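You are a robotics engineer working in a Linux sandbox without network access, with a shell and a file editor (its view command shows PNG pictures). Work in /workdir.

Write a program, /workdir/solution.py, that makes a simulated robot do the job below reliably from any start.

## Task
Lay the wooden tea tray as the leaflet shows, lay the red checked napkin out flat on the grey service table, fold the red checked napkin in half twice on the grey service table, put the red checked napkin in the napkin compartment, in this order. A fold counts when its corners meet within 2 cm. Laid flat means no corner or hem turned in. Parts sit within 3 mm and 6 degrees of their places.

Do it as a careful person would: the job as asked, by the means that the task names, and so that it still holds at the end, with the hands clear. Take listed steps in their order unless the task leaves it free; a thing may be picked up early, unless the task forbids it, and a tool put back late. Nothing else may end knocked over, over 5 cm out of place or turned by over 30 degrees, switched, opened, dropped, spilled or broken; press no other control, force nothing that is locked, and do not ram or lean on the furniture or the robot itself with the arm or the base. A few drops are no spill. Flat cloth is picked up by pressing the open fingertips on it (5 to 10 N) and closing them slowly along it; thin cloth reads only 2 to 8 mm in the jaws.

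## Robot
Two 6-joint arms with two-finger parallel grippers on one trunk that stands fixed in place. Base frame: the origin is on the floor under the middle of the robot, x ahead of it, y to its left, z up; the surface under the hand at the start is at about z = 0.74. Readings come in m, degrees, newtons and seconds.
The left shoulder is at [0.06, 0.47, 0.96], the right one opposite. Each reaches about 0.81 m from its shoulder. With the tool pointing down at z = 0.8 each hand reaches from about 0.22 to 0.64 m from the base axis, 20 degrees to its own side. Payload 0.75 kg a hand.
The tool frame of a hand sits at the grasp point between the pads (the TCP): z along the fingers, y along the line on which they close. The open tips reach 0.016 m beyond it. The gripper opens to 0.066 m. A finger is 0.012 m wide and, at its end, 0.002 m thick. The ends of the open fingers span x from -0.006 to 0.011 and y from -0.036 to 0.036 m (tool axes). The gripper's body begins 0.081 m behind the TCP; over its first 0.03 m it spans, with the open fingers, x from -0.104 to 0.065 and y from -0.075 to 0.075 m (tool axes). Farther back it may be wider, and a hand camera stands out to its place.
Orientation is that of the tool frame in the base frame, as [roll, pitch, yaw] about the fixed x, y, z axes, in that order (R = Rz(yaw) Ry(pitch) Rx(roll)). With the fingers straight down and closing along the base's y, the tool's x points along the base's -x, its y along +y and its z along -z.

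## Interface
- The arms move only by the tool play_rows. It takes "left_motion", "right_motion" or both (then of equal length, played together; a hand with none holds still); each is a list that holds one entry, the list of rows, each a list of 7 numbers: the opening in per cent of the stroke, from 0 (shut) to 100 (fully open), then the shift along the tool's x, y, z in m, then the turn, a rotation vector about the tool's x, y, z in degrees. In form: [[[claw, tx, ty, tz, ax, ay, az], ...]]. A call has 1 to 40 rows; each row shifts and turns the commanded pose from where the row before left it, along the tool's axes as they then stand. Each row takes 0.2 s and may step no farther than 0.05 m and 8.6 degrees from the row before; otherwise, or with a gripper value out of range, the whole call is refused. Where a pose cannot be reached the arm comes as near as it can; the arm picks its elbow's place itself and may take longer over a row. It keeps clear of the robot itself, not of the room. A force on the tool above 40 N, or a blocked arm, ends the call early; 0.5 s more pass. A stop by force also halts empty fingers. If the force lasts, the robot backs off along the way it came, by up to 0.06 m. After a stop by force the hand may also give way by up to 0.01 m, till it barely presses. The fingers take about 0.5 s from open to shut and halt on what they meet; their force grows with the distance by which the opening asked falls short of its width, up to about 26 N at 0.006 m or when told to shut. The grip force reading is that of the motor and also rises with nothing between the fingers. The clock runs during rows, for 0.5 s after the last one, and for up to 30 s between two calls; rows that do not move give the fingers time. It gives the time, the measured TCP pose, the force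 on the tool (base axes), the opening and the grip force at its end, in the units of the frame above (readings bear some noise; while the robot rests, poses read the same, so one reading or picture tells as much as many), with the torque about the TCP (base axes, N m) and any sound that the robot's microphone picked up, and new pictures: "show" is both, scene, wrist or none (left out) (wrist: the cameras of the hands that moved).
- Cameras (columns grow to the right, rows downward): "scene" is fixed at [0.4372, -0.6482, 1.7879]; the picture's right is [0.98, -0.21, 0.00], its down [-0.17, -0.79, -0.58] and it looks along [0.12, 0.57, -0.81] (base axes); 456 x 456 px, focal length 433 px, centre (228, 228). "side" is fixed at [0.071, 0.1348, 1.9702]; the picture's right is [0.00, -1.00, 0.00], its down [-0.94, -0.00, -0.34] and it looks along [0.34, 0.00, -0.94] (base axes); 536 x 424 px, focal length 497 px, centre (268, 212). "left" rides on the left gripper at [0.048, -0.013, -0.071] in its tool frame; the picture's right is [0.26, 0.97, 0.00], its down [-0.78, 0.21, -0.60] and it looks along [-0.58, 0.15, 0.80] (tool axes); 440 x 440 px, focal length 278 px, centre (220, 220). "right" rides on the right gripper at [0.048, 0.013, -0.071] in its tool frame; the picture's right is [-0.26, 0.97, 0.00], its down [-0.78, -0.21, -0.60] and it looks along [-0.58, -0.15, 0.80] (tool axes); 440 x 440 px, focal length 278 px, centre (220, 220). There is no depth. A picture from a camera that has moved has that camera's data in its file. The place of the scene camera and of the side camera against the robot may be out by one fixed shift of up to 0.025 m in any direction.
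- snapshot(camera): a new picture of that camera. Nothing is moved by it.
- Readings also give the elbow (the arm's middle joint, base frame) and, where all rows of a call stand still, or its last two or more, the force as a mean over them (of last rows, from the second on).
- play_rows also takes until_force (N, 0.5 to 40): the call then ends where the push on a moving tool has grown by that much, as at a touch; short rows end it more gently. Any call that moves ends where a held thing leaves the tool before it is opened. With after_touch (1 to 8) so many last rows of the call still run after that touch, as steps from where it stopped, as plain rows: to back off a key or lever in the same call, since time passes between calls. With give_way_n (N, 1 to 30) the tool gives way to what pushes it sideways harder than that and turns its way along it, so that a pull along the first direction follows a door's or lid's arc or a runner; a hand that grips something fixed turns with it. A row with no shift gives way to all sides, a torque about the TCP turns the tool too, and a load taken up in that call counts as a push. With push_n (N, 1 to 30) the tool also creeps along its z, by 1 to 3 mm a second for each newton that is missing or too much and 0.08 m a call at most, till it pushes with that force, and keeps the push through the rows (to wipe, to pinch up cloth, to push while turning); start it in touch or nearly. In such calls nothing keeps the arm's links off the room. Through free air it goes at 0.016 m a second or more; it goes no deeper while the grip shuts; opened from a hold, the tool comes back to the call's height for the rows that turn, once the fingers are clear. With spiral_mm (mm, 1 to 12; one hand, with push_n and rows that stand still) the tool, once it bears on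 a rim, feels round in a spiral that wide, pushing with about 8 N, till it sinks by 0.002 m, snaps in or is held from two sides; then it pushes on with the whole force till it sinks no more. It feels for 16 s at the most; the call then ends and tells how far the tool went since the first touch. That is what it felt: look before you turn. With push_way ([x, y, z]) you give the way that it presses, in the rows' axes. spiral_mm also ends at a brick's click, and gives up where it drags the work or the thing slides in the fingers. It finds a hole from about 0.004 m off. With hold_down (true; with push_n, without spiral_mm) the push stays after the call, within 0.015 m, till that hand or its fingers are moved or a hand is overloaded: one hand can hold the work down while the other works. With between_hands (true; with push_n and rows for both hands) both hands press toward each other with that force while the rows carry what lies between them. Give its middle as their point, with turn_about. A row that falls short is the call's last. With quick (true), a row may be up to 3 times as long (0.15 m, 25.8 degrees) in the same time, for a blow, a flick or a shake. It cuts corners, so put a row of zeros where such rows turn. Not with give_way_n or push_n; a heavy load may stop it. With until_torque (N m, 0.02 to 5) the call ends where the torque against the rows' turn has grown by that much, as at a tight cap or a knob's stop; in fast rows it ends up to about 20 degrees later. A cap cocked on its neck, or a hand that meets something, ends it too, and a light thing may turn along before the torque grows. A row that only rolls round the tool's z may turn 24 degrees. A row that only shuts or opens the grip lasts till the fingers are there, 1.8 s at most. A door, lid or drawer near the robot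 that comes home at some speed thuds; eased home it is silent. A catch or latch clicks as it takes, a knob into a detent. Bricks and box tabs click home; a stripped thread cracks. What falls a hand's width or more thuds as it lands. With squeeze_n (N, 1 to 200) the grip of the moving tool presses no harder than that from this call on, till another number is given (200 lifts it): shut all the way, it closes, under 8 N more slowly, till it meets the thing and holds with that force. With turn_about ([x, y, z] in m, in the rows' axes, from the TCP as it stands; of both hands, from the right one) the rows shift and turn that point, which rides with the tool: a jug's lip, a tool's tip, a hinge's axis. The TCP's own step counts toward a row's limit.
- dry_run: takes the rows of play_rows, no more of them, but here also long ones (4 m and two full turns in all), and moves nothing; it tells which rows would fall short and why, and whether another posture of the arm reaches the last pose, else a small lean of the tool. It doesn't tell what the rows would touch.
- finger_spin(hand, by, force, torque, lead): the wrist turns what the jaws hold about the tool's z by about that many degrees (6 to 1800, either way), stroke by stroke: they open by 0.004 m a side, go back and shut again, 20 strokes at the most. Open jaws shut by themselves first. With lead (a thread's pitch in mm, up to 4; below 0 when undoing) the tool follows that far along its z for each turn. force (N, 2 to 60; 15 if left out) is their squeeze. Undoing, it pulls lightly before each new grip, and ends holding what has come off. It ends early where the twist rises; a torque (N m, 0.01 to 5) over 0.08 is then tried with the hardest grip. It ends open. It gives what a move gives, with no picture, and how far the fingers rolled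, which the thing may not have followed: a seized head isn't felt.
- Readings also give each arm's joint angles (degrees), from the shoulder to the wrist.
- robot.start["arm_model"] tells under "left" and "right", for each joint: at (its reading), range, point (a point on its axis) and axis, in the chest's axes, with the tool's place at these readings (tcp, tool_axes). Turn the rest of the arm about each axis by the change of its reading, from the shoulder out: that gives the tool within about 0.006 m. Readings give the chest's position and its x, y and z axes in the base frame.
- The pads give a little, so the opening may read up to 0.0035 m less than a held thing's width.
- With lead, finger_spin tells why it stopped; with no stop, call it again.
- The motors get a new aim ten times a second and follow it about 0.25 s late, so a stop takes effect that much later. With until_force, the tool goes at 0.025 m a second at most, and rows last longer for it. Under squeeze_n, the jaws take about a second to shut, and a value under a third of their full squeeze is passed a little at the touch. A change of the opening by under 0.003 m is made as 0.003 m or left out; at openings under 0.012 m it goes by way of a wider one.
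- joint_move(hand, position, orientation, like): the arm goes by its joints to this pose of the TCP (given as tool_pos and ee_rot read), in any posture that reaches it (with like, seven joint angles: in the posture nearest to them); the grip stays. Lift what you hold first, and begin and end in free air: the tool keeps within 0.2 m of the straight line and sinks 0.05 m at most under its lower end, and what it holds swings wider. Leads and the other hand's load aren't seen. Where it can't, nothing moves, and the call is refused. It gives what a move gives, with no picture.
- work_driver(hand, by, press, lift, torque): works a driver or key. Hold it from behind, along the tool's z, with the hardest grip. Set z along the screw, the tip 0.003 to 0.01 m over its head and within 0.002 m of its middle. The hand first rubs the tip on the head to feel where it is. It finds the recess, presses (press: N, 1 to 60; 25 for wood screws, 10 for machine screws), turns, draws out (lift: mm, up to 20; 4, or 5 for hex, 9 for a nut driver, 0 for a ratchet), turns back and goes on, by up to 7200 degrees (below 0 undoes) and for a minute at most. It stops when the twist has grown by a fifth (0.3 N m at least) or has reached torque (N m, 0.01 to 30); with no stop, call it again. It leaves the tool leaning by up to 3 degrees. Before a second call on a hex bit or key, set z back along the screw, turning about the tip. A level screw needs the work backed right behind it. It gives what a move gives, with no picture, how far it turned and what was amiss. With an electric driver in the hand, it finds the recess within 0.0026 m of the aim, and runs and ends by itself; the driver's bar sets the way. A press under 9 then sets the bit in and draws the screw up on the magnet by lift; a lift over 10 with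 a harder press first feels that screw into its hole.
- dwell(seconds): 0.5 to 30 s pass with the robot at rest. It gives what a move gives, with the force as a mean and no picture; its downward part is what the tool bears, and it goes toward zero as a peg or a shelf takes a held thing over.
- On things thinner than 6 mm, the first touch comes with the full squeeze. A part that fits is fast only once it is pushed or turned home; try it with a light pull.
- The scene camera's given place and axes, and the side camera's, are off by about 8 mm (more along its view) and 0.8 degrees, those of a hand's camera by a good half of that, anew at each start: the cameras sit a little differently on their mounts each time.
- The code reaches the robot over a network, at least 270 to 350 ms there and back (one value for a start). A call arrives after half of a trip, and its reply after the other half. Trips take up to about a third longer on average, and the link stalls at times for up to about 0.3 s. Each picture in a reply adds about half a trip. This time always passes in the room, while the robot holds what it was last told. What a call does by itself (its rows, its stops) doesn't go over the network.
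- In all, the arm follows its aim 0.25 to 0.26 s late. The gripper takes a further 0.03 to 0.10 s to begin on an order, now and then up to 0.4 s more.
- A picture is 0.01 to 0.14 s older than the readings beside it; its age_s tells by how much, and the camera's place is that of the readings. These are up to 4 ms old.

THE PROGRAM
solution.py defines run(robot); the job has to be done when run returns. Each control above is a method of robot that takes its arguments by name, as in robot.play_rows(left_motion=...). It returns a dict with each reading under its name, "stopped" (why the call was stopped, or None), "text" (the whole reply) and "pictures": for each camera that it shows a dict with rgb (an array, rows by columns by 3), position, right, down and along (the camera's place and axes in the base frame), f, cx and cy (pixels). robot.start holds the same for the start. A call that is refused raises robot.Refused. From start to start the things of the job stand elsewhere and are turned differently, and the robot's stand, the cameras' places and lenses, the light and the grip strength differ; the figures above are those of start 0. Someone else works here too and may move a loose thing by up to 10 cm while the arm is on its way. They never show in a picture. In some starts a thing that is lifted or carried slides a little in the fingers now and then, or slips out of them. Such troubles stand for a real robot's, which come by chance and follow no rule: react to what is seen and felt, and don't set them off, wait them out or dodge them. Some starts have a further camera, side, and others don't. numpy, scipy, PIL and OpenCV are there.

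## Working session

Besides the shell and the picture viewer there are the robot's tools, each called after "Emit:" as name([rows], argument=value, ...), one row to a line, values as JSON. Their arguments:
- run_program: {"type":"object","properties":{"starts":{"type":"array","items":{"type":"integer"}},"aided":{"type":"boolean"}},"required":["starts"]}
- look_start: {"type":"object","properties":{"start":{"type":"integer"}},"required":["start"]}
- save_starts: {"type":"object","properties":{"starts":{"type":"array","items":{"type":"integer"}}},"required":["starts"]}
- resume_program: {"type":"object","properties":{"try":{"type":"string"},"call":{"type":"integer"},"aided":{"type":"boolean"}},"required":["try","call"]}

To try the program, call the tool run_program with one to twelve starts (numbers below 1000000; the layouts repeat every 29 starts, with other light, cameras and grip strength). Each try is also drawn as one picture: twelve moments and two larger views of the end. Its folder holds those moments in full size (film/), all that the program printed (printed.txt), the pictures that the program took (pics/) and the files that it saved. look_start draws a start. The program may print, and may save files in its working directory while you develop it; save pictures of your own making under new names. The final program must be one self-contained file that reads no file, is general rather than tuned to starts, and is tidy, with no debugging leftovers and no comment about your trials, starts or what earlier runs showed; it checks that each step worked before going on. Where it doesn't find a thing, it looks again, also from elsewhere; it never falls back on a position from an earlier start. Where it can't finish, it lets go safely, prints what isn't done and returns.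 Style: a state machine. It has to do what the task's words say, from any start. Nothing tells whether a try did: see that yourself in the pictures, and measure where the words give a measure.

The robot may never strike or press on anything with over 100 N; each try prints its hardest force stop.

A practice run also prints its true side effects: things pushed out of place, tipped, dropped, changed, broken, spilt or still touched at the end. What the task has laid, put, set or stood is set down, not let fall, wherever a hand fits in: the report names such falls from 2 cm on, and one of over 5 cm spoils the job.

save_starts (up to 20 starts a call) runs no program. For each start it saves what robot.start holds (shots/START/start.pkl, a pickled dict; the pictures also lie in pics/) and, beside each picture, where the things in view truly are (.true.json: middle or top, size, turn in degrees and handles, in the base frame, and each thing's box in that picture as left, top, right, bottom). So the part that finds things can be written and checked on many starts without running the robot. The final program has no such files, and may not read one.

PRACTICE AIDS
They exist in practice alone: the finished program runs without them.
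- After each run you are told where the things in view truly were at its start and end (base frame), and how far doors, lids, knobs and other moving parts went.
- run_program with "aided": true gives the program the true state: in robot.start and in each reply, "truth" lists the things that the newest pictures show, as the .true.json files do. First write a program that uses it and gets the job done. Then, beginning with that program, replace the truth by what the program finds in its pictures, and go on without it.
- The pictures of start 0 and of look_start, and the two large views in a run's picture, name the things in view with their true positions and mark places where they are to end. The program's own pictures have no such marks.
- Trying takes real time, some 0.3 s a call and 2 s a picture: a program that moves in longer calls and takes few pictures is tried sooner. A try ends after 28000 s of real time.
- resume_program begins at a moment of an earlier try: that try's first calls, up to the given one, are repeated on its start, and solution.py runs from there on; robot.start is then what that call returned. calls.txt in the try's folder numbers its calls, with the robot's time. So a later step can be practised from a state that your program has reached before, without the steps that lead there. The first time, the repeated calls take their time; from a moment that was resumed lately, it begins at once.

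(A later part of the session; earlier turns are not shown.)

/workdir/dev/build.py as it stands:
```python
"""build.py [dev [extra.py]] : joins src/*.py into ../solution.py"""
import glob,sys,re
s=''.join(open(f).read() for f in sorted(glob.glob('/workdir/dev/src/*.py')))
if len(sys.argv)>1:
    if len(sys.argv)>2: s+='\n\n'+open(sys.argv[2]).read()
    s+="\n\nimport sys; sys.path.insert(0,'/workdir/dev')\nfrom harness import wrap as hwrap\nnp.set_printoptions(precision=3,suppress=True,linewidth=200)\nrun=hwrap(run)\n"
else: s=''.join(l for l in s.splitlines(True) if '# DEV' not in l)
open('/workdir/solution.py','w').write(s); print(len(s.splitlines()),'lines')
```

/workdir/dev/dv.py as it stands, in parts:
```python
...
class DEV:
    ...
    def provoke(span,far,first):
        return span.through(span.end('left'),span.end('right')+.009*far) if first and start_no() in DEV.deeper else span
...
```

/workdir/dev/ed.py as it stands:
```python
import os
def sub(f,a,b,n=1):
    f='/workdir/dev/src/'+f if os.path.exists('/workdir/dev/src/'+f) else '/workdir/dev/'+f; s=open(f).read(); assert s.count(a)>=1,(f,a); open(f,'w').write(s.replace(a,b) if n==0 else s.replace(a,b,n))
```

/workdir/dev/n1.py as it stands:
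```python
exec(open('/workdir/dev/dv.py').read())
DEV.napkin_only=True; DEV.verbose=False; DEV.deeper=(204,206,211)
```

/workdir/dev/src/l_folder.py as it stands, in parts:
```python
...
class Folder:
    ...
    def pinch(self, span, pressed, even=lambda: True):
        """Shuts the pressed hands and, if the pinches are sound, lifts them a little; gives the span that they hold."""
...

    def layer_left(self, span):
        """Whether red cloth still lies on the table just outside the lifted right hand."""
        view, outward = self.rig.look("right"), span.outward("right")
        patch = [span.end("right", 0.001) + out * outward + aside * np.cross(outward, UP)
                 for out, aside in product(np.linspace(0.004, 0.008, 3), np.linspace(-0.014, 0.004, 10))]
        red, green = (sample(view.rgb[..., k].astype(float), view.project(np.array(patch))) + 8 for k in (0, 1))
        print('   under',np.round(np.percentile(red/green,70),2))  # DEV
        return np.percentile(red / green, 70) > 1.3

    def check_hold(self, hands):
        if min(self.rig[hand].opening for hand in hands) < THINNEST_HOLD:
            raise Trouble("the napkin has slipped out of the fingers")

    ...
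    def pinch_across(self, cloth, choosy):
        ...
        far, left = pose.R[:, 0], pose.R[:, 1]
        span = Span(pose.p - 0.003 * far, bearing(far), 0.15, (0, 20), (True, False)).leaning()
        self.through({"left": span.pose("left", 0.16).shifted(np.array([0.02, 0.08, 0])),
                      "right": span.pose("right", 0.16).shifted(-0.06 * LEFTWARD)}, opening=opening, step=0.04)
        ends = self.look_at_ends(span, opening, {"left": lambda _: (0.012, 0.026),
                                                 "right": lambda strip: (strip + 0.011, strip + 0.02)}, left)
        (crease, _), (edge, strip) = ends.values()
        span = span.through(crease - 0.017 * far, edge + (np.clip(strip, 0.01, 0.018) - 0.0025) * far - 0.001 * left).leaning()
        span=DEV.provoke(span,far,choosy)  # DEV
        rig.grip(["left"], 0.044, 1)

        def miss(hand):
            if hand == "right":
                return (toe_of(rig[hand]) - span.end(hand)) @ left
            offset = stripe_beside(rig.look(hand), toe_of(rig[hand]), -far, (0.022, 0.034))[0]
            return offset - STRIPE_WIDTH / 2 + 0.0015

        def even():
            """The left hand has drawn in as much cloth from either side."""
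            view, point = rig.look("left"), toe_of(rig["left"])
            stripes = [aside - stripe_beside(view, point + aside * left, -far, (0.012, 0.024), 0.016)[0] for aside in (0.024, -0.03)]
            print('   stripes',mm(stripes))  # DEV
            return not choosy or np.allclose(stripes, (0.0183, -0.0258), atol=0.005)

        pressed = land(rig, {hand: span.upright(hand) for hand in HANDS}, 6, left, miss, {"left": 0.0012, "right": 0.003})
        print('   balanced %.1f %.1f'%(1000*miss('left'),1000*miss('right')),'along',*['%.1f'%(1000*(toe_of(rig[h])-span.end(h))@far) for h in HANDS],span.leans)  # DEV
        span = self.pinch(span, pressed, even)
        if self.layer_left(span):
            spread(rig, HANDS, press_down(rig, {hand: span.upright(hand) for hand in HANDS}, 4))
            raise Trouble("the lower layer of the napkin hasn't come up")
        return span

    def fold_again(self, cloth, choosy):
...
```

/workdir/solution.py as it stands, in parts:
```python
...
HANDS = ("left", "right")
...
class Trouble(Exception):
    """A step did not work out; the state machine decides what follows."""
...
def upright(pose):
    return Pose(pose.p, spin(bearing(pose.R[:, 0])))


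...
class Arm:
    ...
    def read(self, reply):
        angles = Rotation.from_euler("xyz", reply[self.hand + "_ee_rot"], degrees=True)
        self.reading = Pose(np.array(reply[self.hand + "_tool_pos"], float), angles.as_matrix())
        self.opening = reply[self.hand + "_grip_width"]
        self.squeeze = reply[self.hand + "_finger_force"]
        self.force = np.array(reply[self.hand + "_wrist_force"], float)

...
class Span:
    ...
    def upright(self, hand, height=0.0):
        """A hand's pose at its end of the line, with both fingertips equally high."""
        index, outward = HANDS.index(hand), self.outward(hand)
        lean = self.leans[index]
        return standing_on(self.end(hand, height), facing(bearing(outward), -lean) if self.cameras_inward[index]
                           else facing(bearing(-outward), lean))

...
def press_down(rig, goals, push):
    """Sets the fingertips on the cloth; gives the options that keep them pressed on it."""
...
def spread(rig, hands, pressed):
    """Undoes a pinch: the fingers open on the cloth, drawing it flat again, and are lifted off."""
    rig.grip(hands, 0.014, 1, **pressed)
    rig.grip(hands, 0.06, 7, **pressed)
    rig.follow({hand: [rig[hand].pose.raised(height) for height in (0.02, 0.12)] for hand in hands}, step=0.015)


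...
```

```bash
cd /workdir/dev/src; cat j_tea.py h_parts.py
```

```text
# ---------------------------------------------------------------- moving the tea things

SEARCH_SPOTS = ((0.34, 0.32), (0.6, 0.34), (0.42, 0.5), (0.62, 0.48), (0.36, 0.08))


class Waiter:
    """Finds, carries and sets down the tea things, and keeps track of where they stand."""

    def __init__(self, survey):
        self.rig, self.survey, self.room = survey.rig, survey, Room(survey.marks[0], {})
        self.laid, self.marks = [], {}

    def look_from(self, hand, pose):
        self.rig.travel(hand, pose, opening=FULL_OPENING, rest=1, show=True)
        return self.rig.views[hand]

    def look_at(self, hand, target, distance, roll=0):
        return self.look_from(hand, best_viewpoint(self.rig[hand], self.room, target, distance, roll))

    def spot(self, hand, part, near, span, **options):
        """Seeks a part in the hand's latest picture; sure finds on the table also serve the calibration."""
        view = self.rig.views[hand]
        certainty, fit = spot_part(view, part, near, span, **options)
        if certainty > 1.3 and fit.pose.p[1] > self.room.tray.p[1] + TRAY_HALF[1] and span < 0.05:
            if part not in self.marks or norm(level(self.survey.marks[self.marks[part]].p - fit.pose.p)) > 0.012:
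                self.marks[part] = self.survey.new_mark(fit.pose)
            self.survey.note(hand, view, fit, self.marks[part])
        return certainty, fit.pose

    def note_parts(self, hand, near, span):
        """Notes the loose parts that the hand's latest picture shows on the table; gives those that it found."""
        found = {}
        for part in PARTS:
            if part not in self.laid:
                certainty, pose = self.spot(hand, part, at_height(near, TABLE_Z), span, rises=(-0.009, 0.0, 0.009))
                if certainty > 1.08 and all(norm(level(pose.p - self.place_of(other).p)) > 0.04 for other in self.laid):
                    found[part] = Pose(pose.p, self.room.parts.get(part, pose).R)
        self.room.parts.update(found)
        return found

    def search(self, wanted):
        """Looks over the table from one place after another until these parts are found; gives those that are not."""
        missing = set(wanted)
        spots = [("left", spot) for spot in SEARCH_SPOTS] + [("right", self.room.tray([0.05, 0.05, 0]))]
        for roll, (hand, spot) in product((0, 90), spots):
            if missing:
                self.rig.park(OTHER[hand])
                self.look_at(hand, at_height(spot, TABLE_Z + 0.03), 0.33, roll)
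                missing -= set(self.note_parts(hand, spot, 0.22))
        for part in missing:
            self.room.parts.pop(part, None)
        return missing

    def locate(self, hand, part):
        """Looks at a part from close above, the pot from as many sides as it takes to be sure of its handle."""
        sightings = []
        for roll in (0, 60, -60, 120):
            last = self.room.parts[part]
            view = self.look_at(hand, last([0, 0, part.height]), 0.21, roll)
            if part in PARTS and norm(level(last.p - self.place_of(part).p)) > 0.02:
                self.note_parts(hand, last.p, 0.2)
            certainty, pose = self.spot(hand, part, self.room.parts[part].p, 0.03)
            if certainty > 1.0:
                sightings = [seen for seen in sightings if norm(seen[1].p - pose.p) < 0.006] + [(view, pose)]
                pose, lead = turn_pot(sightings) if part.grip_aside else (pose, np.inf)
                self.room.parts[part] = pose
                if lead > 5:
                    return pose
        raise Trouble(f"the {part.name} is not where it was")

    def reach_for(self, hand, part, goal, keep_turn):
        """Brings the open hand close over a part that still stands there; gives its pose and the grips for it."""
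        for _ in range(3):
            source = self.locate(hand, part)
            beside = self.room.without(part, *([FILLED_POT] if part is LID else []), *([POT] if part is INFUSER else []))
            cost, take, put = plan_grip(hand, part, source, goal, beside, keep_turn)
            if cost > 25:
                raise Trouble(f"the {hand} hand can't take the {part.name} there")
            self.look_from(hand, Pose(source([0, 0, part.height]) - take.R @ (TIP + [0, 0, 0.04]), take.R))
            certainty, pose = self.spot(hand, part, source.p, 0.007, rises=(-0.002, 0.002))
            print('   near',part.name,'%.2f'%certainty,np.round((pose.p-source.p)*1000,1),'cost %.1f'%cost)  # DEV
            if certainty > (0.7 if take.R[2, 2] > -0.9 else 1.0) and norm(pose.p - source.p) < 0.008:
                return Pose(pose.p, source.R), take.shifted(pose.p - source.p), put
        raise Trouble(f"the {part.name} doesn't stay where it is")

    def take(self, hand, part, source, take):
        """Grips a part and lifts it a little; gives its pose in the tool frame."""
        rig, arm = self.rig, self.rig[hand]
        above = source.p[2] + part.height + 0.008 - take(TIP)[2]
        rig.go(hand, take.raised(above + 0.012), take.raised(above + 0.004), opening=part.opening, step=0.015, rest=1)
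        rig.settle({hand: take.raised(above)}, 0.0015, 2)
        stopped = rig.go(hand, take, step=0.008, rest=1)
        if not stopped:
            rig.settle({hand: take}, 0.0015, 1)
        print('   take',np.round((arm.pose(TIP)-take(TIP))*1000,1),stopped)  # DEV
        self.marks.pop(part, None)
        if stopped or norm((arm.pose(TIP) - take(TIP)) * [1, 1, 0.5 if part is POT else 1]) > 0.0055:
            raise Trouble(f"the hand doesn't get down round the {part.name}")
        rig.grip([hand], min(part.width + 0.005, part.opening), 2)
        rig.grip([hand], 0.0, 1)
        held = arm.pose.inverse() @ source
        held.p[1] = take.inverse()(source.p)[1]
        self.room.parts[part] = source
        self.carry(hand, part, held, [take.raised(0.008), take.raised(0.018)], 0.01)
        return self.in_hand(hand, part, held, 0.006)

    def carry(self, hand, part, held, route, step):
        """Follows a route with a part in the hand, and makes sure that it is still there."""
        arm = self.rig[hand]
        stopped = self.rig.go(hand, *route, step=step, rest=1, show=True)
        if stopped or abs(arm.opening - part.width) > 0.007:
            self.room.parts[part] = upright(Pose(at_height((arm.pose @ held).p, TABLE_Z), (arm.pose @ held).R))
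            raise Trouble(f"the {part.name} is not in the hand ({stopped})")

    def in_hand(self, hand, part, held, span):
        """The held part's pose in the tool frame, as the latest picture shows it. A finger hides the pot's mouth."""
        view, tool = self.rig.views[hand], self.rig[hand].pose
        expected = tool @ held
        if part.grip_aside:
            print('   held w%.1f'%(self.rig[hand].opening*1000))  # DEV
            return held
        for rises in ((-0.004, 0.0), (-0.02, -0.016, -0.012, -0.008)):
            fit = fit_part(view, part, Pose(spot_part(view, part, expected.p, span, rises)[1].pose.p, expected.R), 2.0)
            if fit.support > 0.7:
                break
        pose = fit.pose if fit.support > 0.7 else expected
        print('   held w%.1f'%(self.rig[hand].opening*1000),'%.2f %.2f'%(fit.support,fit.seen),np.round((fit.pose.p-expected.p)*1000,1),np.round(turn_vector(pose.R@expected.R.T),1))  # DEV
        return tool.inverse() @ pose

    def line_up(self, hand, part, put):
        """Brings a held part in line close over its place, coming down all the while, unless it touches down early."""
        arm = self.rig[hand]
        for height in (0.008, 0.005, 0.003, 0.002, 0.001, 0.0005, 0.0, 0.0):
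            self.rig.go(hand, put.raised(part.entry + height), step=0.012, rest=1)
            print('   low',np.round((arm.pose(TIP)-put(TIP))*1000,1))  # DEV
            if arm.force[2] > 13 or (height < 0.0025 and norm(level(arm.pose(TIP) - put(TIP))) < 0.0007):
                return

    def let_go(self, hand, part):
        arm = self.rig[hand]
        self.rig.grip([hand], min(part.width + 0.016, FULL_OPENING), 1)
        self.rig.go(hand, arm.pose.raised(part.height - part.grip_height + 0.02), step=0.012)

    def move(self, hand, part, goal, precise):
        """Takes a part from where it stands to a goal; if precise, in line to a millimetre and turned as the goal."""
        rig, keep_turn = self.rig, precise and bool(part.grip_aside)
        rig.robot.tag=f'{hand} {part.name.split()[-1]} reach'  # DEV
        source, take, put = self.reach_for(hand, part, goal, keep_turn)
        goal = goal if keep_turn else Pose(goal.p, put.R @ take.R.T @ source.R)
        rig.robot.tag=f'{hand} {part.name.split()[-1]} take'  # DEV
        held = self.take(hand, part, source, take)
        rig.robot.tag=f'{hand} {part.name.split()[-1]} carry'  # DEV
        if norm(level(goal.p - source.p)) > 0.02:
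            self.carry(hand, part, held, low_route(hand, part, held, rig[hand].pose, put, self.room.without(part)), 0.025)
            held = self.in_hand(hand, part, held, 0.004)
        rig.robot.tag=f'{hand} {part.name.split()[-1]} set'  # DEV
        put = goal @ held.inverse()
        rig.robot.note(held=(held.p,held.R),goal=(goal.p,goal.R))  # DEV
        if precise:
            self.line_up(hand, part, put)
        if precise and part is INFUSER:
            rig.go(hand, put.raised(self.room.parts[POT].p[2] + POT.height + 0.004 - put(TIP)[2]), step=0.006, rest=1)
        elif not precise:
            rig.go(hand, put.raised(-0.001), step=0.006, rest=1)
        print('   set',np.round((rig[hand].pose(TIP)-put(TIP))*1000,1),rig[hand].force)  # DEV
        self.room.parts[part] = goal
        self.let_go(hand, part)

    def nudge(self, point, way, stroke):
        """Pushes with one finger of the right hand, by closing the jaws, until its end has come along a way to a point."""
        rig, width = self.rig, 0.02
        options = [facing(bearing(way) + side, lean) for lean in (0, 12, -12) for side in (90, -90)]
        pose = min((Pose(point + width / 2 * way - axes @ TIP, axes) for axes in options),
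                   key=lambda tried: awkwardness("right", tried, width, Room(self.room.tray, {})) + 100 * tried.R[2, 2])
        rig.travel("right", pose.raised(0.03), opening=width + 2 * stroke + 0.008)
        rig.go("right", pose.raised(0.012), pose.raised(0.003), step=0.008, rest=1)
        rig.settle({"right": pose}, 0.0008, 3)
        rig.grip(["right"], width, 2)
        print('   nudge',np.round((rig['right'].pose(TIP)-pose(TIP))*1000,1),np.round(way,2),rig['right'].opening)  # DEV
        rig.grip(["right"], width + 0.01, 1)
        rig.go("right", pose.raised(0.03), step=0.012)

    def nudge_pot(self, part):
        """Turns the pot by its handle or shifts it by its collar, whichever is farther off."""
        pose, goal = self.room.parts[part], self.place_of(part)
        twist, shift = turn_vector(goal.R @ pose.R.T)[2], level(goal.p - pose.p)
        self.rig.robot.tag='nudge'  # DEV
        if abs(twist) / 6 > norm(shift) / 0.003:
            turned, way = Pose(pose.p, goal.R), np.sign(twist) * goal.R[:, 1]
            self.nudge(turned([0.057, 0, 0.052]) - 0.005 * way, way, min(0.001 * abs(twist), 0.018))
        else:
            stroke, way = min(norm(shift), 0.012), unit(shift)
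            self.nudge(pose.p + (stroke - POT.rings[2][0] - 0.001) * way + 0.0762 * UP, way, stroke)

    def hand_over(self, part):
        """Sets a part where both hands reach it, and looks at it there."""
        middle = np.array([max(self.room.tray.p[0] - 0.08, 0.32), 0.01, TABLE_Z + 0.001])
        spots = [middle + [dx, dy, 0] for dx, dy in ((0, 0), (0.05, 0), (-0.03, 0.03), (0.04, 0.05))]
        spot = min(spots, key=lambda point: self.room.without(part).rise(point[None], np.array([0.09])))
        self.move("left", part, Pose(spot), precise=False)
        self.look_at("left", spot + part.height * UP, 0.17)
        self.spot("left", part, spot, 0.015)

    def place_of(self, part):
        """The infuser and the lid go where the pot stands."""
        pot = self.room.parts.get(FILLED_POT) or self.room.parts.get(POT)
        if part in (INFUSER, LID) and POT in self.laid:
            return pot.shifted(part.place - POT.place)
        return self.room.tray @ Pose(part.place, spin(HANDLE_BEARING))

    def follow_tray(self, view):
        """Takes over the tray's pose if a picture plainly shows it elsewhere; tells whether that is far off."""
        known = self.room.tray
        fit = fit_tray(view, known, (6, 4, 3, 2))
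        if fit.support < 0.45:
            view = self.look_at("right", known([0.03, 0, 0.01]), 0.33)
            guesses = [known, spot_tray(view, known.p, 0.25, bearing(known.R[:, 0]) + np.arange(-40, 41, 4))]
            fit = max((fit_tray(view, guess) for guess in guesses), key=lambda tried: tried.support)
        mats = np.array([LARGE_MAT, SMALL_MAT])
        print('  tray %.2f'%fit.support,np.round((fit.pose(mats)-known(mats))*1000,1).tolist())  # DEV
        if fit.support > 0.5 and np.abs(fit.pose(mats) - known(mats))[:, :2].max() > 0.0015:
            self.room.tray = upright(Pose(at_height(fit.pose.p, TABLE_Z), fit.pose.R))
            for part in set(self.laid) & set(self.room.parts):
                self.room.parts[part] = self.room.tray @ known.inverse() @ self.room.parts[part]
        return norm(self.room.tray(mats) - known(mats)) > 0.01

    def is_seated(self, part):
        """Looks, from more sides if in doubt, whether the infuser or the lid sits level in the pot's mouth."""
        self.rig.robot.tag=f'check {part.name.split()[-1]}'  # DEV
        goal = self.place_of(part)
        for roll in (0, 70, -70):
            view = self.look_at("right", goal([0, 0, part.height]), 0.14 if part is LID else 0.18, roll)
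            if part is LID:
                fit = fit_outline(view, lambda _: circles(LID), goal, [0.003] * 3 + [4, 4, 0], (4, 3, 2, 2))
                sure, offset = fit.support > 0.54, (fit.pose.p - goal.p) * [1, 1, 2]
            else:
                certainty, pot = spot_part(view, FILLED_POT, self.room.parts[POT].p, 0.02, (0.0,))
                fit = fit_outline(view, lambda _: ring(*FILLED_POT.rings[0]), pot.pose, [0.003, 0.003, 0.006, 0, 0, 0], (3, 2, 2))
                sure, offset = certainty > 1 and fit.support > 0.9, fit.pose.p - pot.pose.p - 0.001 * UP
            print('  check',part.name,sure,'%.2f'%fit.support,np.round(offset*1000,1))  # DEV
            if sure and norm(offset) < 0.0045:
                return True
        return False

    def miss_of(self, part):
        """Looks at a part on the tray; gives how far it is from its place, as a share of what is allowed."""
        self.rig.robot.tag=f'check {part.name.split()[-1]}'  # DEV
        for roll in (0, 0, 70, -70):
            view = self.look_at("right", self.place_of(part)([0, 0, part.height]), 0.18, roll)
            if self.follow_tray(view):
                continue
            goal, top = self.place_of(part), part.rings[0][1] * UP
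            certainty, fit = spot_part(view, part, goal.p, 0.02, (0.0,))
            foot = view.on_plane(view.project(fit.pose.p + top), (goal.p + top)[2]) - top
            pose = turn_pot([(view, Pose(foot, goal.R))], 30)[0] if part.grip_aside else Pose(foot, goal.R)
            twist = turn_vector(pose.R @ goal.R.T)[2]
            print('  check',part.name,'%.2f'%certainty,np.round((foot-goal.p)[:2]*1000,1),'rise %.1f twist %.1f'%((fit.pose.p[2]-goal.p[2])*1000,twist))  # DEV
            if certainty > 0.9:
                self.room.parts[part] = pose
                return max(norm(foot - goal.p) / 0.003, abs(twist) / 6)
        return np.inf


# ---------------------------------------------------------------- the tea things and how they look

@dataclass(frozen=True, eq=False)
class Part:
    """A round tea thing in its own frame: the origin under its middle, the pot's handle along x."""
    name: str
    height: float
    rings: tuple            # its sharp circles, the two plainest first: radius, height, sign and channel
    grip_height: float      # of the finger ends
    width: float            # between the jaws
    opening: float          # of the jaws on their way to it
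    place: np.ndarray       # in the tray's frame
    entry: float = 0.003    # how high over its place it has to be in line
    sag: float = 0.016      # how much lower it may come to hang if it slides in the jaws
    grip_aside: float = 0.0     # from its axis, along the line on which the jaws close
    bulk: tuple = ((0.0, 0.03),)    # upright cylinders that cover it: place along x, and radius


POT = Part("teapot", 0.08, ((0.0235, 0.0705, 1, LIGHT), (0.0305, 0.08, 1, LIGHT), (0.0332, 0.08, -1, LIGHT)),
           0.05, 0.015, 0.036, LARGE_MAT, sag=0.035, grip_aside=0.03,
           bulk=((0.0, 0.041), (0.056, 0.015), (-0.053, 0.012)))
INFUSER = Part("infuser", 0.048, ((0.0191, 0.048, 1, LIGHT), (0.029, 0.048, -1, LIGHT)),
               0.041, 0.056, FULL_OPENING, LARGE_MAT + 0.025 * UP, entry=0.052)
FILLED_POT = replace(POT, name="filled teapot", rings=((0.0191, 0.073, 1, LIGHT),) + POT.rings[1:])
LID = Part("lid", 0.03, ((0.008, 0.028, 1, LIGHT), (0.029, 0.01, -1, LIGHT)),
           0.015, 0.0145, 0.036, LARGE_MAT + 0.066 * UP, entry=0.01)
CUP = Part("cup", 0.062, ((0.0245, 0.062, 1, LIGHT), (0.0245, 0.062, 1, WARM)),
           0.038, 0.056, FULL_OPENING, SMALL_MAT)
PARTS = (POT, INFUSER, LID, CUP)
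WALL_GRIP_TILT = 9.0        # how the jaws sit on the pot's shoulder and ledge
HANDLE_BEARING = -90.0      # on the tray; the spout then points at the small mat
HANDLE = np.array([[0.043, 0, 0.06], [0.058, 0, 0.06], [0.065, 0, 0.048], [0.064, 0, 0.028], [0.058, 0, 0.017]])
SPOUT_TIP = np.array([-0.0605, 0.0, 0.07])


def circles(part):
    outlines = [ring(*circle) for circle in part.rings]
    return sum(outlines[1:], outlines[0])


def clear_of_body(points, eye):
    """Which points of the pot its body doesn't hide from an eye, both in the pot's frame."""
    rays = points + np.linspace(0, 0.1, 21)[:, None, None] * unit(eye - points)
    return ~np.any((np.linalg.norm(rays[..., :2], axis=-1) < 0.042) & (rays[..., 2] < 0.076), 0)


def handle_outline(pose, view):
    """The silhouette of the pot's handle."""
    eye, sides = pose.inverse()(view.camera.p), []
    for start, end in zip(HANDLE, HANDLE[1:]):
        aside = unit(np.cross(end - start, eye - start))
        sides += [segment(start + 0.005 * side, end + 0.005 * side, side, 1, count=6) for side in (aside, -aside)]
    outline = sum(sides[1:], sides[0])
    sights = unit(outline.points + 0.002 * outline.across - eye)
    middles = outline.points - 0.005 * outline.across - eye
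    on_itself = np.linalg.norm(np.cross(sights[:, None], middles), axis=-1).min(1) < 0.0058
    return outline[~on_itself & clear_of_body(outline.points, eye)]


def handle_evidence(view, pose, angles):
    """For each turn of the pot: how well the picture shows a black handle, and a bright spout tip opposite."""
    smooth = np.log(cv2.GaussianBlur(view.rgb.astype(np.float32), (0, 0), 0.8) + 6)
    most, least, around = smooth.max(2), smooth.min(2), heading(np.arange(0.0, 360.0, 30.0))
    scores = []
    for angle in angles:
        tried = Pose(pose.p, pose.R @ spin(angle))
        outline = handle_outline(tried, view)
        outer, inner = (tried(outline.points + gap * outline.across) for gap in (0.0025, -0.002))
        darker = np.clip((sample(most, view.project(outer)) - sample(most, view.project(inner))) / 0.4, -0.5, 1)
        darker *= view.sees(outer) & view.sees(inner)
        flanks = [darker[side * outline.across[:, 1] > 0].sum() for side in (1, -1)]
        middle, rim = (sample(least, view.project(tried(SPOUT_TIP + r * around))) for r in (0.002, 0.0062))
        shown = view.sees(tried(SPOUT_TIP[None])) & clear_of_body(SPOUT_TIP[None], tried.inverse()(view.camera.p))
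        scores.append(min(flanks) + darker.sum() / 4 + 4 * shown[0] * np.clip(np.percentile(middle - rim, 20) / 0.25, 0, 1))
    return np.array(scores)


def turn_pot(sightings, span=180):
    """The pot's pose with its handle where the pictures show it, and how far that turn beats any other.

    Each sighting is a view and the pot's pose in it, all with the same first guess at the turn.
    """
    angles = np.arange(-span, span, 2.0)
    scores = sum(handle_evidence(view, pose, angles) for view, pose in sightings)
    best, pose = np.argmax(scores), sightings[-1][1]
    apart = wrap(angles - angles[best])
    weights = np.maximum(scores - 0.6 * scores[best], 0) * (np.abs(apart) < 9) + 1e-9 * (apart == 0)
    lead = scores[best] - np.max(scores[np.abs(apart) > 15], initial=0.0)
    return Pose(pose.p, pose.R @ spin(angles[best] + weights @ apart / weights.sum())), lead


def circle_map(view, plan, radius, z, sign, channel):
    """For each foot position on a plan: how well the picture shows one circle there, and the share of it in view."""
    pixels = view.project(plan.points + z * UP)
    clear = cv2.erode((sample(view.clear, pixels) > 0.99).astype(np.float32), np.ones((3, 3), np.uint8))
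    slope = np.stack(np.gradient(sample(view.channels[channel], pixels)), -1)
    slope *= (clear / np.sqrt(np.sum(slope ** 2, -1) + 0.03 ** 2))[..., None]
    half = int(radius / plan.cell) + 3
    offsets = np.moveaxis(np.mgrid[-half:half + 1, -half:half + 1], 0, -1).astype(float)
    band = np.exp(-0.5 * ((np.linalg.norm(offsets, axis=-1) - radius / plan.cell) / 0.6) ** 2)
    kernel = sign * unit(offsets) * (band / band.sum())[..., None]
    return (sum(cv2.filter2D(slope[..., k], -1, kernel[..., k], borderType=cv2.BORDER_CONSTANT) for k in (0, 1)),
            cv2.filter2D(clear, -1, band / band.sum(), borderType=cv2.BORDER_CONSTANT))


def fit_part(view, part, start, tilt=0.0):
    """Refines a part's pose in one picture."""
    reach = max(0.003 * view.f / norm(view.camera.p - start.p), 2.5)
    return fit_outline(view, lambda _: circles(part), start, [0.006, 0.006, 0.005, tilt, tilt, 0],
                       (reach, 0.6 * reach, 2, 2))


def colour_fits(view, part, pose):
    """Whether a find has the part's colour inside its first circle and on the rim round it: clay, or grey."""
    radius, z = part.rings[0][:2]
    points = pose(np.concatenate([ring(share * radius, z, 1).points for share in (0.8, 1.06)]))
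    pixels = view.project(points[view.sees(points)])
    red, green = (sample(view.rgb[..., k].astype(float), pixels) + 8 for k in (0, 1))
    return len(pixels) > 0 and (np.percentile(red / green, 25) > 1.35) == (part is CUP)


def spot_part(view, part, near, span, rises=(-0.01, -0.005, 0.0, 0.005, 0.01)):
    """Seeks a part that stands upright round a point; gives how sure the find is (over 1: sure) and its fit."""
    best = (-np.inf, None)
    for rise in rises:
        centre = view.on_plane(view.project(near + part.rings[0][1] * UP), near[2] + part.rings[0][1] + rise)
        plan = Plan(centre[:2] - span - 0.04, centre[:2] + span + 0.04, 0.0016, near[2] + rise)
        maps = [circle_map(view, plan, *circle) for circle in part.rings[:2]]
        shares = [found / np.maximum(seen, 0.6) for found, seen in maps]
        score = (np.mean(shares, 0) + np.min(shares, 0)) / 2 - (np.abs(plan.points - centre)[..., :2].max(-1) > span)
        cell = np.unravel_index(np.argmax(score), score.shape)
        if score[cell] > best[0]:
            best = score[cell], Pose(plan.at(cell))
    fit = fit_part(view, part, best[1])
    return (best[0] + fit.support * min(fit.seen / 0.6, 1)) / 1.1 * colour_fits(view, part, fit.pose), fit
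```

```bash
cd /workdir/dev/src; cat b_edges.py c_fingers.py e_tray.py
```

```text
# ---------------------------------------------------------------- pictures and edge models

LIGHT, GREEN, WARM = 0, 1, 2


class View:
    """A picture with the pose of its camera (x right, y down, z along the view)."""

    def __init__(self, picture, camera=None):
        axes = np.stack([picture[k] for k in ("right", "down", "along")], 1)
        self.camera = camera or Pose(np.array(picture["position"], float), axes)
        self.picture, self.rgb = picture, picture["rgb"]
        self.f = picture["f"]
        self.centre = np.array([picture["cx"], picture["cy"]]) - 0.5
        self.clear = np.ones(self.rgb.shape[:2], np.float32)
        r, g, b = np.moveaxis(cv2.GaussianBlur(self.rgb.astype(np.float32), (0, 0), 0.7), 2, 0)
        total = r + g + b
        scale = max(float(np.percentile(total, 70)), 60.0)
        self.channels = [total / scale, 3 * (g - r) / scale, 3 * (r - b) / scale]

    def project(self, points):
        local = (np.asarray(points) - self.camera.p) @ self.camera.R
        return self.centre + self.f * local[..., :2] / np.maximum(local[..., 2:], 1e-3)

    def on_plane(self, pixels, z):
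        flat = (np.asarray(pixels, float) - self.centre) / self.f
        rays = np.concatenate([flat, np.ones_like(flat[..., :1])], -1) @ self.camera.R.T
        return self.camera.p + rays * (z - self.camera.p[2]) / np.minimum(rays[..., 2:], -1e-3)

    def sees(self, points):
        return sample(self.clear, self.project(points)) > 0.99


def sample(image, pixels, outside=0.0):
    """Bilinear values of an image at an array of pixel positions."""
    where = [pixels[..., 1], pixels[..., 0]]
    return ndimage.map_coordinates(image, where, order=1, cval=outside)


@dataclass
class Outline:
    """Points on a thing's edges; a channel rises (sign 1), falls (-1) or does either (0) along `across`."""
    points: np.ndarray
    along: np.ndarray
    across: np.ndarray
    sign: np.ndarray
    channel: np.ndarray

    def __add__(self, other):
        return Outline(*(np.concatenate(pair) for pair in zip(vars(self).values(), vars(other).values())))

    def __getitem__(self, chosen):
        return Outline(*(values[chosen] for values in vars(self).values()))


def ring(radius, z, sign, channel=LIGHT, centre=(0.0, 0.0), count=60):
    angles = np.arange(count) * 360.0 / count
    return Outline(at_height(centre, z) + radius * heading(angles), heading(angles + 90), heading(angles),
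                   np.full(count, sign), np.full(count, channel))


def segment(start, end, across, sign, channel=LIGHT, count=20):
    start, end = np.array(start, float), np.array(end, float)
    points = start + (np.arange(count)[:, None] + 0.5) / count * (end - start)
    return Outline(points, np.tile(unit(end - start), (count, 1)), np.tile(np.array(across, float), (count, 1)),
                   np.full(count, sign), np.full(count, channel))


def edge_profiles(view, outline, pose, reach):
    """How strongly the picture changes at half-pixel steps across each projected outline point."""
    pixels = view.project(pose(outline.points))
    tangent = unit(view.project(pose(outline.points + 1e-4 * outline.along)) - pixels)
    normal = tangent[:, ::-1] * [1, -1]
    outward = view.project(pose(outline.points + 1e-4 * outline.across)) - pixels
    normal *= np.where(np.sum(normal * outward, 1) < 0, -1, 1)[:, None]
    steps = np.arange(-reach - 1.5, reach + 1.51, 0.5)
    grid = pixels[:, None] + steps[:, None] * normal[:, None]
    values = np.zeros(grid.shape[:2])
    for channel in np.unique(outline.channel):
        rows = outline.channel == channel
        for side in (-1, 0, 1):
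            values[rows] += sample(view.channels[channel], grid[rows] + side * tangent[rows, None]) / 3
    slope = values[:, 4:] - values[:, :-4]
    slope = np.where(outline.sign[:, None] == 0, np.abs(slope), slope * outline.sign[:, None])
    clear = ndimage.minimum_filter1d(sample(view.clear, grid), 7, axis=1)[:, 2:-2] > 0.99
    return pixels, normal, steps[2:-2], slope * clear, clear[:, clear.shape[1] // 2]


def nearest_edges(view, outline, pose, reach):
    """For each outline point: the edge found near it, its normal, its strength, and whether it is in view."""
    pixels, normal, steps, slope, visible = edge_profiles(view, outline, pose, reach)
    inner = slope[:, 1:-1]
    peaks = (inner >= slope[:, :-2]) & (inner > slope[:, 2:])
    appeal = peaks * np.sqrt(np.maximum(inner, 0)) * np.exp(-0.5 * (steps[1:-1] / (0.7 * reach)) ** 2)
    rows, best = np.arange(len(pixels)), np.argmax(appeal, 1) + 1
    before, peak, after = (slope[rows, best + k] for k in (-1, 0, 1))
    offset = steps[best] + 0.25 * np.clip((before - after) / np.minimum(before - 2 * peak + after, -1e-9), -1, 1)
    strength = np.where(appeal.max(1) > 0, peak, 0.0)
    return pixels + offset[:, None] * normal, normal, strength, visible


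@dataclass
class Fit:
    """A fitted pose, the shares of the outline that were confirmed and in view, and the confirming edges."""
    pose: Pose
    support: float
    seen: float
    points: np.ndarray
    edges: np.ndarray
    normal: np.ndarray


def fit_outline(view, shape, start, spread, reaches, prior=None):
    """Moves and turns a model until its outline lies on the picture's edges.

    shape(pose) gives the outline; spread holds the prior's widths (three shifts, three turns).
    """
    prior, pose = prior or start, start
    spread = np.maximum(np.array(spread, float), 1e-7)
    probe = np.array([1e-4] * 3 + [0.05] * 3)

    def varied(base, change):
        return Pose(base.p + change[:3], turn(change[3:]) @ base.R)

    for reach in reaches:
        outline = shape(pose)
        edges, normal, strength, visible = nearest_edges(view, outline, pose, reach)
        trust = np.clip(strength / 0.08, 0, 1) ** 2

        def misses(candidate):
            return np.sum((view.project(candidate(outline.points)) - edges) * normal, 1)

        now = misses(pose)
        slopes = np.stack([(misses(varied(pose, d)) - now) / d.sum() for d in np.diag(probe)], 1) * spread
        drift = np.r_[pose.p - prior.p, turn_vector(pose.R @ prior.R.T)] / spread
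        change = np.zeros(6)
        for width in np.geomspace(reach, max(0.15 * reach, 0.45), 5):
            weight = trust / (1 + ((now + slopes @ change) / width) ** 2) ** 2
            normal_matrix = (slopes.T * weight) @ slopes + np.eye(6)
            change = -np.linalg.solve(normal_matrix, (slopes.T * weight) @ now + drift)
        pose = varied(pose, change * spread)
    hits = (np.abs(misses(pose)) < 0.9) & (strength > 0.035) & visible
    return Fit(pose, hits.sum() / max(visible.sum(), 1), visible.mean(), outline.points[hits], edges[hits], normal[hits])


# ---------------------------------------------------------------- the hand as its camera sees it

FULL_OPENING = 0.066
TIP = np.array([0.003, 0.0, 0.015])     # middle between the finger ends, in the tool frame


def finger_outline(opening):
    """The straight silhouette edges near both finger ends, in the tool frame."""
    parts = []
    for side in (1, -1):
        def at(x, y, z):
            return x, side * (opening / 2 + y), z
        parts += [segment(at(0.0085, 0.0025, 0.014), at(0.0146, 0.0155, -0.016), (1, 0, 0), 1, count=20),
                  segment(at(-0.00185, 0.0001, 0.014), at(-0.01615, 0.004, -0.026), (0, -side, 0), 1, count=24),
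                  segment(at(0.007, 0.0, 0.0151), at(-0.001, 0.0, 0.01495), (0, -side, 0), 1, count=8)]
    return sum(parts[1:], parts[0])


def hide_fingers(view, tool, opening):
    """Marks the parts of a hand camera's picture that the fingers cover."""
    mask = np.zeros(view.clear.shape, np.uint8)
    tip = [(0.0083, 0.0, 0.015), (0.0083, 0.0022, 0.015), (-0.0016, 0.0, 0.015), (-0.0016, 0.0022, 0.015)]
    shank = [(0.0185, 0.024, -0.035), (0.0185, 0.0, -0.035), (-0.025, 0.0065, -0.051), (-0.025, 0.03, -0.051)]
    root = [(0.0185, 0.0, -0.029), (0.0185, 0.06, -0.029), (0.02, 0.0, -0.06), (-0.03, 0.008, -0.075),
            (-0.03, 0.06, -0.075), (0.02, 0.06, -0.06)]
    for side in (1, -1):
        for corners in (tip + shank, root):
            points = (np.array(corners) + [0, opening / 2, 0]) * [1, side, 1]
            hull = cv2.convexHull(np.round(view.project(tool(points))).astype(np.int32))
            cv2.fillConvexPoly(mask, hull, 1)
    view.clear = 1 - cv2.dilate(mask, np.ones((5, 5), np.uint8)).astype(np.float32)


def locate_camera(picture, given_mount, opening):
    """The true place of a hand camera in the tool frame, from where it sees the fingers."""
    view, outline, still = View(picture, given_mount), finger_outline(opening), Pose(np.zeros(3))
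    smooth = cv2.GaussianBlur(view.channels[LIGHT], (0, 0), 1.5)
    normal = edge_profiles(view, outline, still, 1)[1]
    shifts = np.stack(np.meshgrid(*[np.arange(-0.012, 0.0121, 0.001)] * 3), -1).reshape(-1, 1, 3)
    pixels = view.project(outline.points + shifts)
    rise = np.clip(sample(smooth, pixels + normal) - sample(smooth, pixels - normal), -0.1, 0.1).sum(1)
    fit = fit_outline(view, lambda _: outline, Pose(shifts[np.argmax(rise), 0]),
                      [0.004] * 3 + [0.4] * 3, (6, 4, 2, 2), still)
    return fit.pose.inverse() @ given_mount, fit.support


# ---------------------------------------------------------------- the tray, and calibration on it

TRAY_HALF, TRAY_HEIGHT, TRAY_FLOOR, MAT_TOP = (0.176, 0.123), 0.026, 0.006, 0.008
LARGE_MAT, SMALL_MAT = np.array([0.103, -0.036, MAT_TOP]), np.array([0.103, 0.074, MAT_TOP])
MAT_RADII = (0.046, 0.031)
COMPARTMENT, COMPARTMENT_HALF = np.array([-0.069, 0.0, TRAY_FLOOR]), (0.1, 0.116)


class Plan:
    """A grid on a level plane onto which pictures are laid flat; rows run along x, columns along y."""

    def __init__(self, low, high, cell, z=TABLE_Z):
        self.low, self.cell = at_height(low, z), cell
        counts = np.round((np.array(high[:2]) - low[:2]) / cell).astype(int)
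        self.points = self.at(np.moveaxis(np.indices(counts), 0, -1))

    def at(self, cells):
        cells = np.asarray(cells, float)
        return self.low + self.cell * np.concatenate([cells, 0 * cells[..., :1]], -1)

    def cells(self, points):
        return (np.asarray(points) - self.low)[..., :2] / self.cell

    def laid(self, view, image):
        return sample(image, view.project(self.points)).astype(np.float32)


def tray_outline(pose, view):
    eye = pose.inverse()(view.camera.p)
    outline = (ring(MAT_RADII[0], MAT_TOP, -1, GREEN, LARGE_MAT) + ring(MAT_RADII[1], MAT_TOP, -1, GREEN, SMALL_MAT, 40))
    for axis in (0, 1):
        for side in (1, -1):
            out, half_side = side * np.eye(3)[axis], TRAY_HALF[1 - axis] * np.eye(3)[1 - axis]
            middle = out * TRAY_HALF[axis] + UP * (0.0 if eye @ out > TRAY_HALF[axis] else TRAY_HEIGHT)
            outline += segment(middle - half_side, middle + half_side, out, -1, WARM, 30)
    return outline


def spot_tray(view, near, span, yaws=range(-180, 180, 5)):
    """The tray's rough pose in one picture: two green discs on a wooden oblong."""
    plan = Plan(near[:2] - span - 0.22, near[:2] + span + 0.22, 0.005, TABLE_Z + MAT_TOP)
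    green = plan.laid(view, np.clip(view.channels[GREEN] / 0.3, -1, 1) * view.clear)
    local = Plan(np.array([-0.22, -0.22]), np.array([0.225, 0.225]), plan.cell).points * [1, 1, 0]
    best = (-np.inf, None)
    for yaw in yaws:
        points = local @ spin(yaw)
        on_mat = sum(np.linalg.norm((points - mat)[..., :2], axis=-1) < radius
                     for mat, radius in zip((LARGE_MAT, SMALL_MAT), MAT_RADII))
        beyond = np.max(np.abs(points[..., :2]) - TRAY_HALF, -1)
        pattern = 5.0 * on_mat - 1.0 * (beyond < 0) + 1.0 * (np.abs(beyond - 0.0125) < 0.0125)
        match = cv2.matchTemplate(green, pattern.astype(np.float32), cv2.TM_CCORR)
        cell = np.unravel_index(np.argmax(match), match.shape)
        if match[cell] > best[0]:
            best = match[cell], Pose(at_height(plan.at(cell) + 0.22, TABLE_Z), spin(yaw))
    return best[1]


def fit_tray(view, start, reaches=(16, 12, 8, 6, 4, 3, 2)):
    return fit_outline(view, lambda pose: tray_outline(pose, view), start, [0.015] * 3 + [4] * 3, reaches)


class Survey:
    """Sightings of things at rest, and the calibration of the arms that explains them all. Mark 0 is the tray."""

    def __init__(self, rig):
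        self.rig, self.marks, self.sightings = rig, [], []

    def new_mark(self, pose):
        self.marks.append(upright(Pose(at_height(pose.p, TABLE_Z), pose.R)))
        return len(self.marks) - 1

    def note(self, hand, view, fit, mark):
        self.sightings.append((hand, joints_of(hand, self.rig[hand].reading), view, fit, mark))

    def calibrate(self):
        """Finds the joint offsets of the arms and the places of the marks; gives the tray's pose."""
        rig, spread = self.rig, np.array([1.0, 1.0, 1.0, 3.0, 2.0, 2.0, 0.006, 0.006, 0.006])
        usual = np.array([[0.3, 0.1, 0.8], [0.5, 0.15, 0.8], [0.3, 0.45, 0.8], [0.5, 0.4, 0.8]])
        usual = [(hand, point, joints_of(hand, Pose(point, DOWN)))
                 for hand, side in zip(HANDS, (1, -1)) for point in usual * [1, side, 1]]

        def applied(x):
            for hand, values in zip(HANDS, x[:18].reshape(2, 9) * spread):
                rig[hand].offsets, rig[hand].shift = values[:6], values[6:]
            marks = [mark.shifted(level(0.01 * move)) for mark, move in zip(self.marks, x[19:].reshape(-1, 2))]
            return [Pose(marks[0].p, spin(x[18]) @ marks[0].R)] + marks[1:]

        def misses(x):
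            marks, found = applied(x), [x[:18], 0.1 * x[18:]]
            for hand, joints, view, fit, mark in self.sightings:
                view.camera = rig[hand].pose_at(joints) @ rig[hand].mount
                miss = np.sum((view.project(marks[mark](fit.points)) - fit.edges) * fit.normal, 1)
                found.append(miss * (5 if mark else 10) / np.sqrt(len(miss)))
            return np.concatenate(found + [(rig[hand].pose_at(joints).p - point) / 0.006 for hand, point, joints in usual])

        known = [np.r_[rig[hand].offsets, rig[hand].shift] / spread for hand in HANDS]
        self.marks = applied(least_squares(misses, np.concatenate(known + [np.zeros(1 + 2 * len(self.marks))]), max_nfev=6).x)
        return self.marks[0]


def aimed_at(arm, target, distance, lean, roll):
    """The tool pose that shows a point above the fingers in the hand's picture."""
    axes = hand_axes(arm.hand, target, lean, roll)
    pose = Pose(target - axes @ arm.mount(distance * unit(np.array([0.0, -0.27, 1.0]))), axes)
    return pose.raised(max(TABLE_Z + 0.135 - pose.p[2], 0.0))


def viewpoint(arm, target, distance, lean=0, roll=0):
    """The same, leaning as much more as the arm's reach demands; None if that doesn't help."""
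    poses = (aimed_at(arm, target, distance, tried, roll) for tried in range(lean, 70, 3))
    return next((pose for pose in poses if within_reach(arm.hand, pose)), None)
```

```bash
cd /workdir/dev; cp -r src old/src_038; python3 - <<'E'
from ed import sub
s=open('src/l_folder.py').read()
a=s.index('    def layer_left(self, span):'); b=s.index('    def check_hold(self, hands):')
open('src/l_folder.py','w').write(s[:a]+s[b:])
sub('l_folder.py','''        span = self.pinch(span, pressed, even)
        if self.layer_left(span):
            spread(rig, HANDS, press_down(rig, {hand: span.upright(hand) for hand in HANDS}, 4))
            raise Trouble("the lower layer of the napkin hasn't come up")
        return span
''','''        return self.pinch(span, pressed, even)
''')
sub('l_folder.py','''        span=DEV.provoke(span,far,choosy)  # DEV
''','')
E
sed -i 's/; DEV.deeper=.*//' n1.py; python3 build.py; python3 -m pyflakes ../solution.py 2>/dev/null || python3 -c "import ast;ast.parse(open('/workdir/solution.py').read())"; grep -n "DEV\|robot.tag\|robot.note\|truth\| mm(" ../solution.py; awk 'length>125' ../solution.py | wc -l
```

```text
1952 lines
9
```

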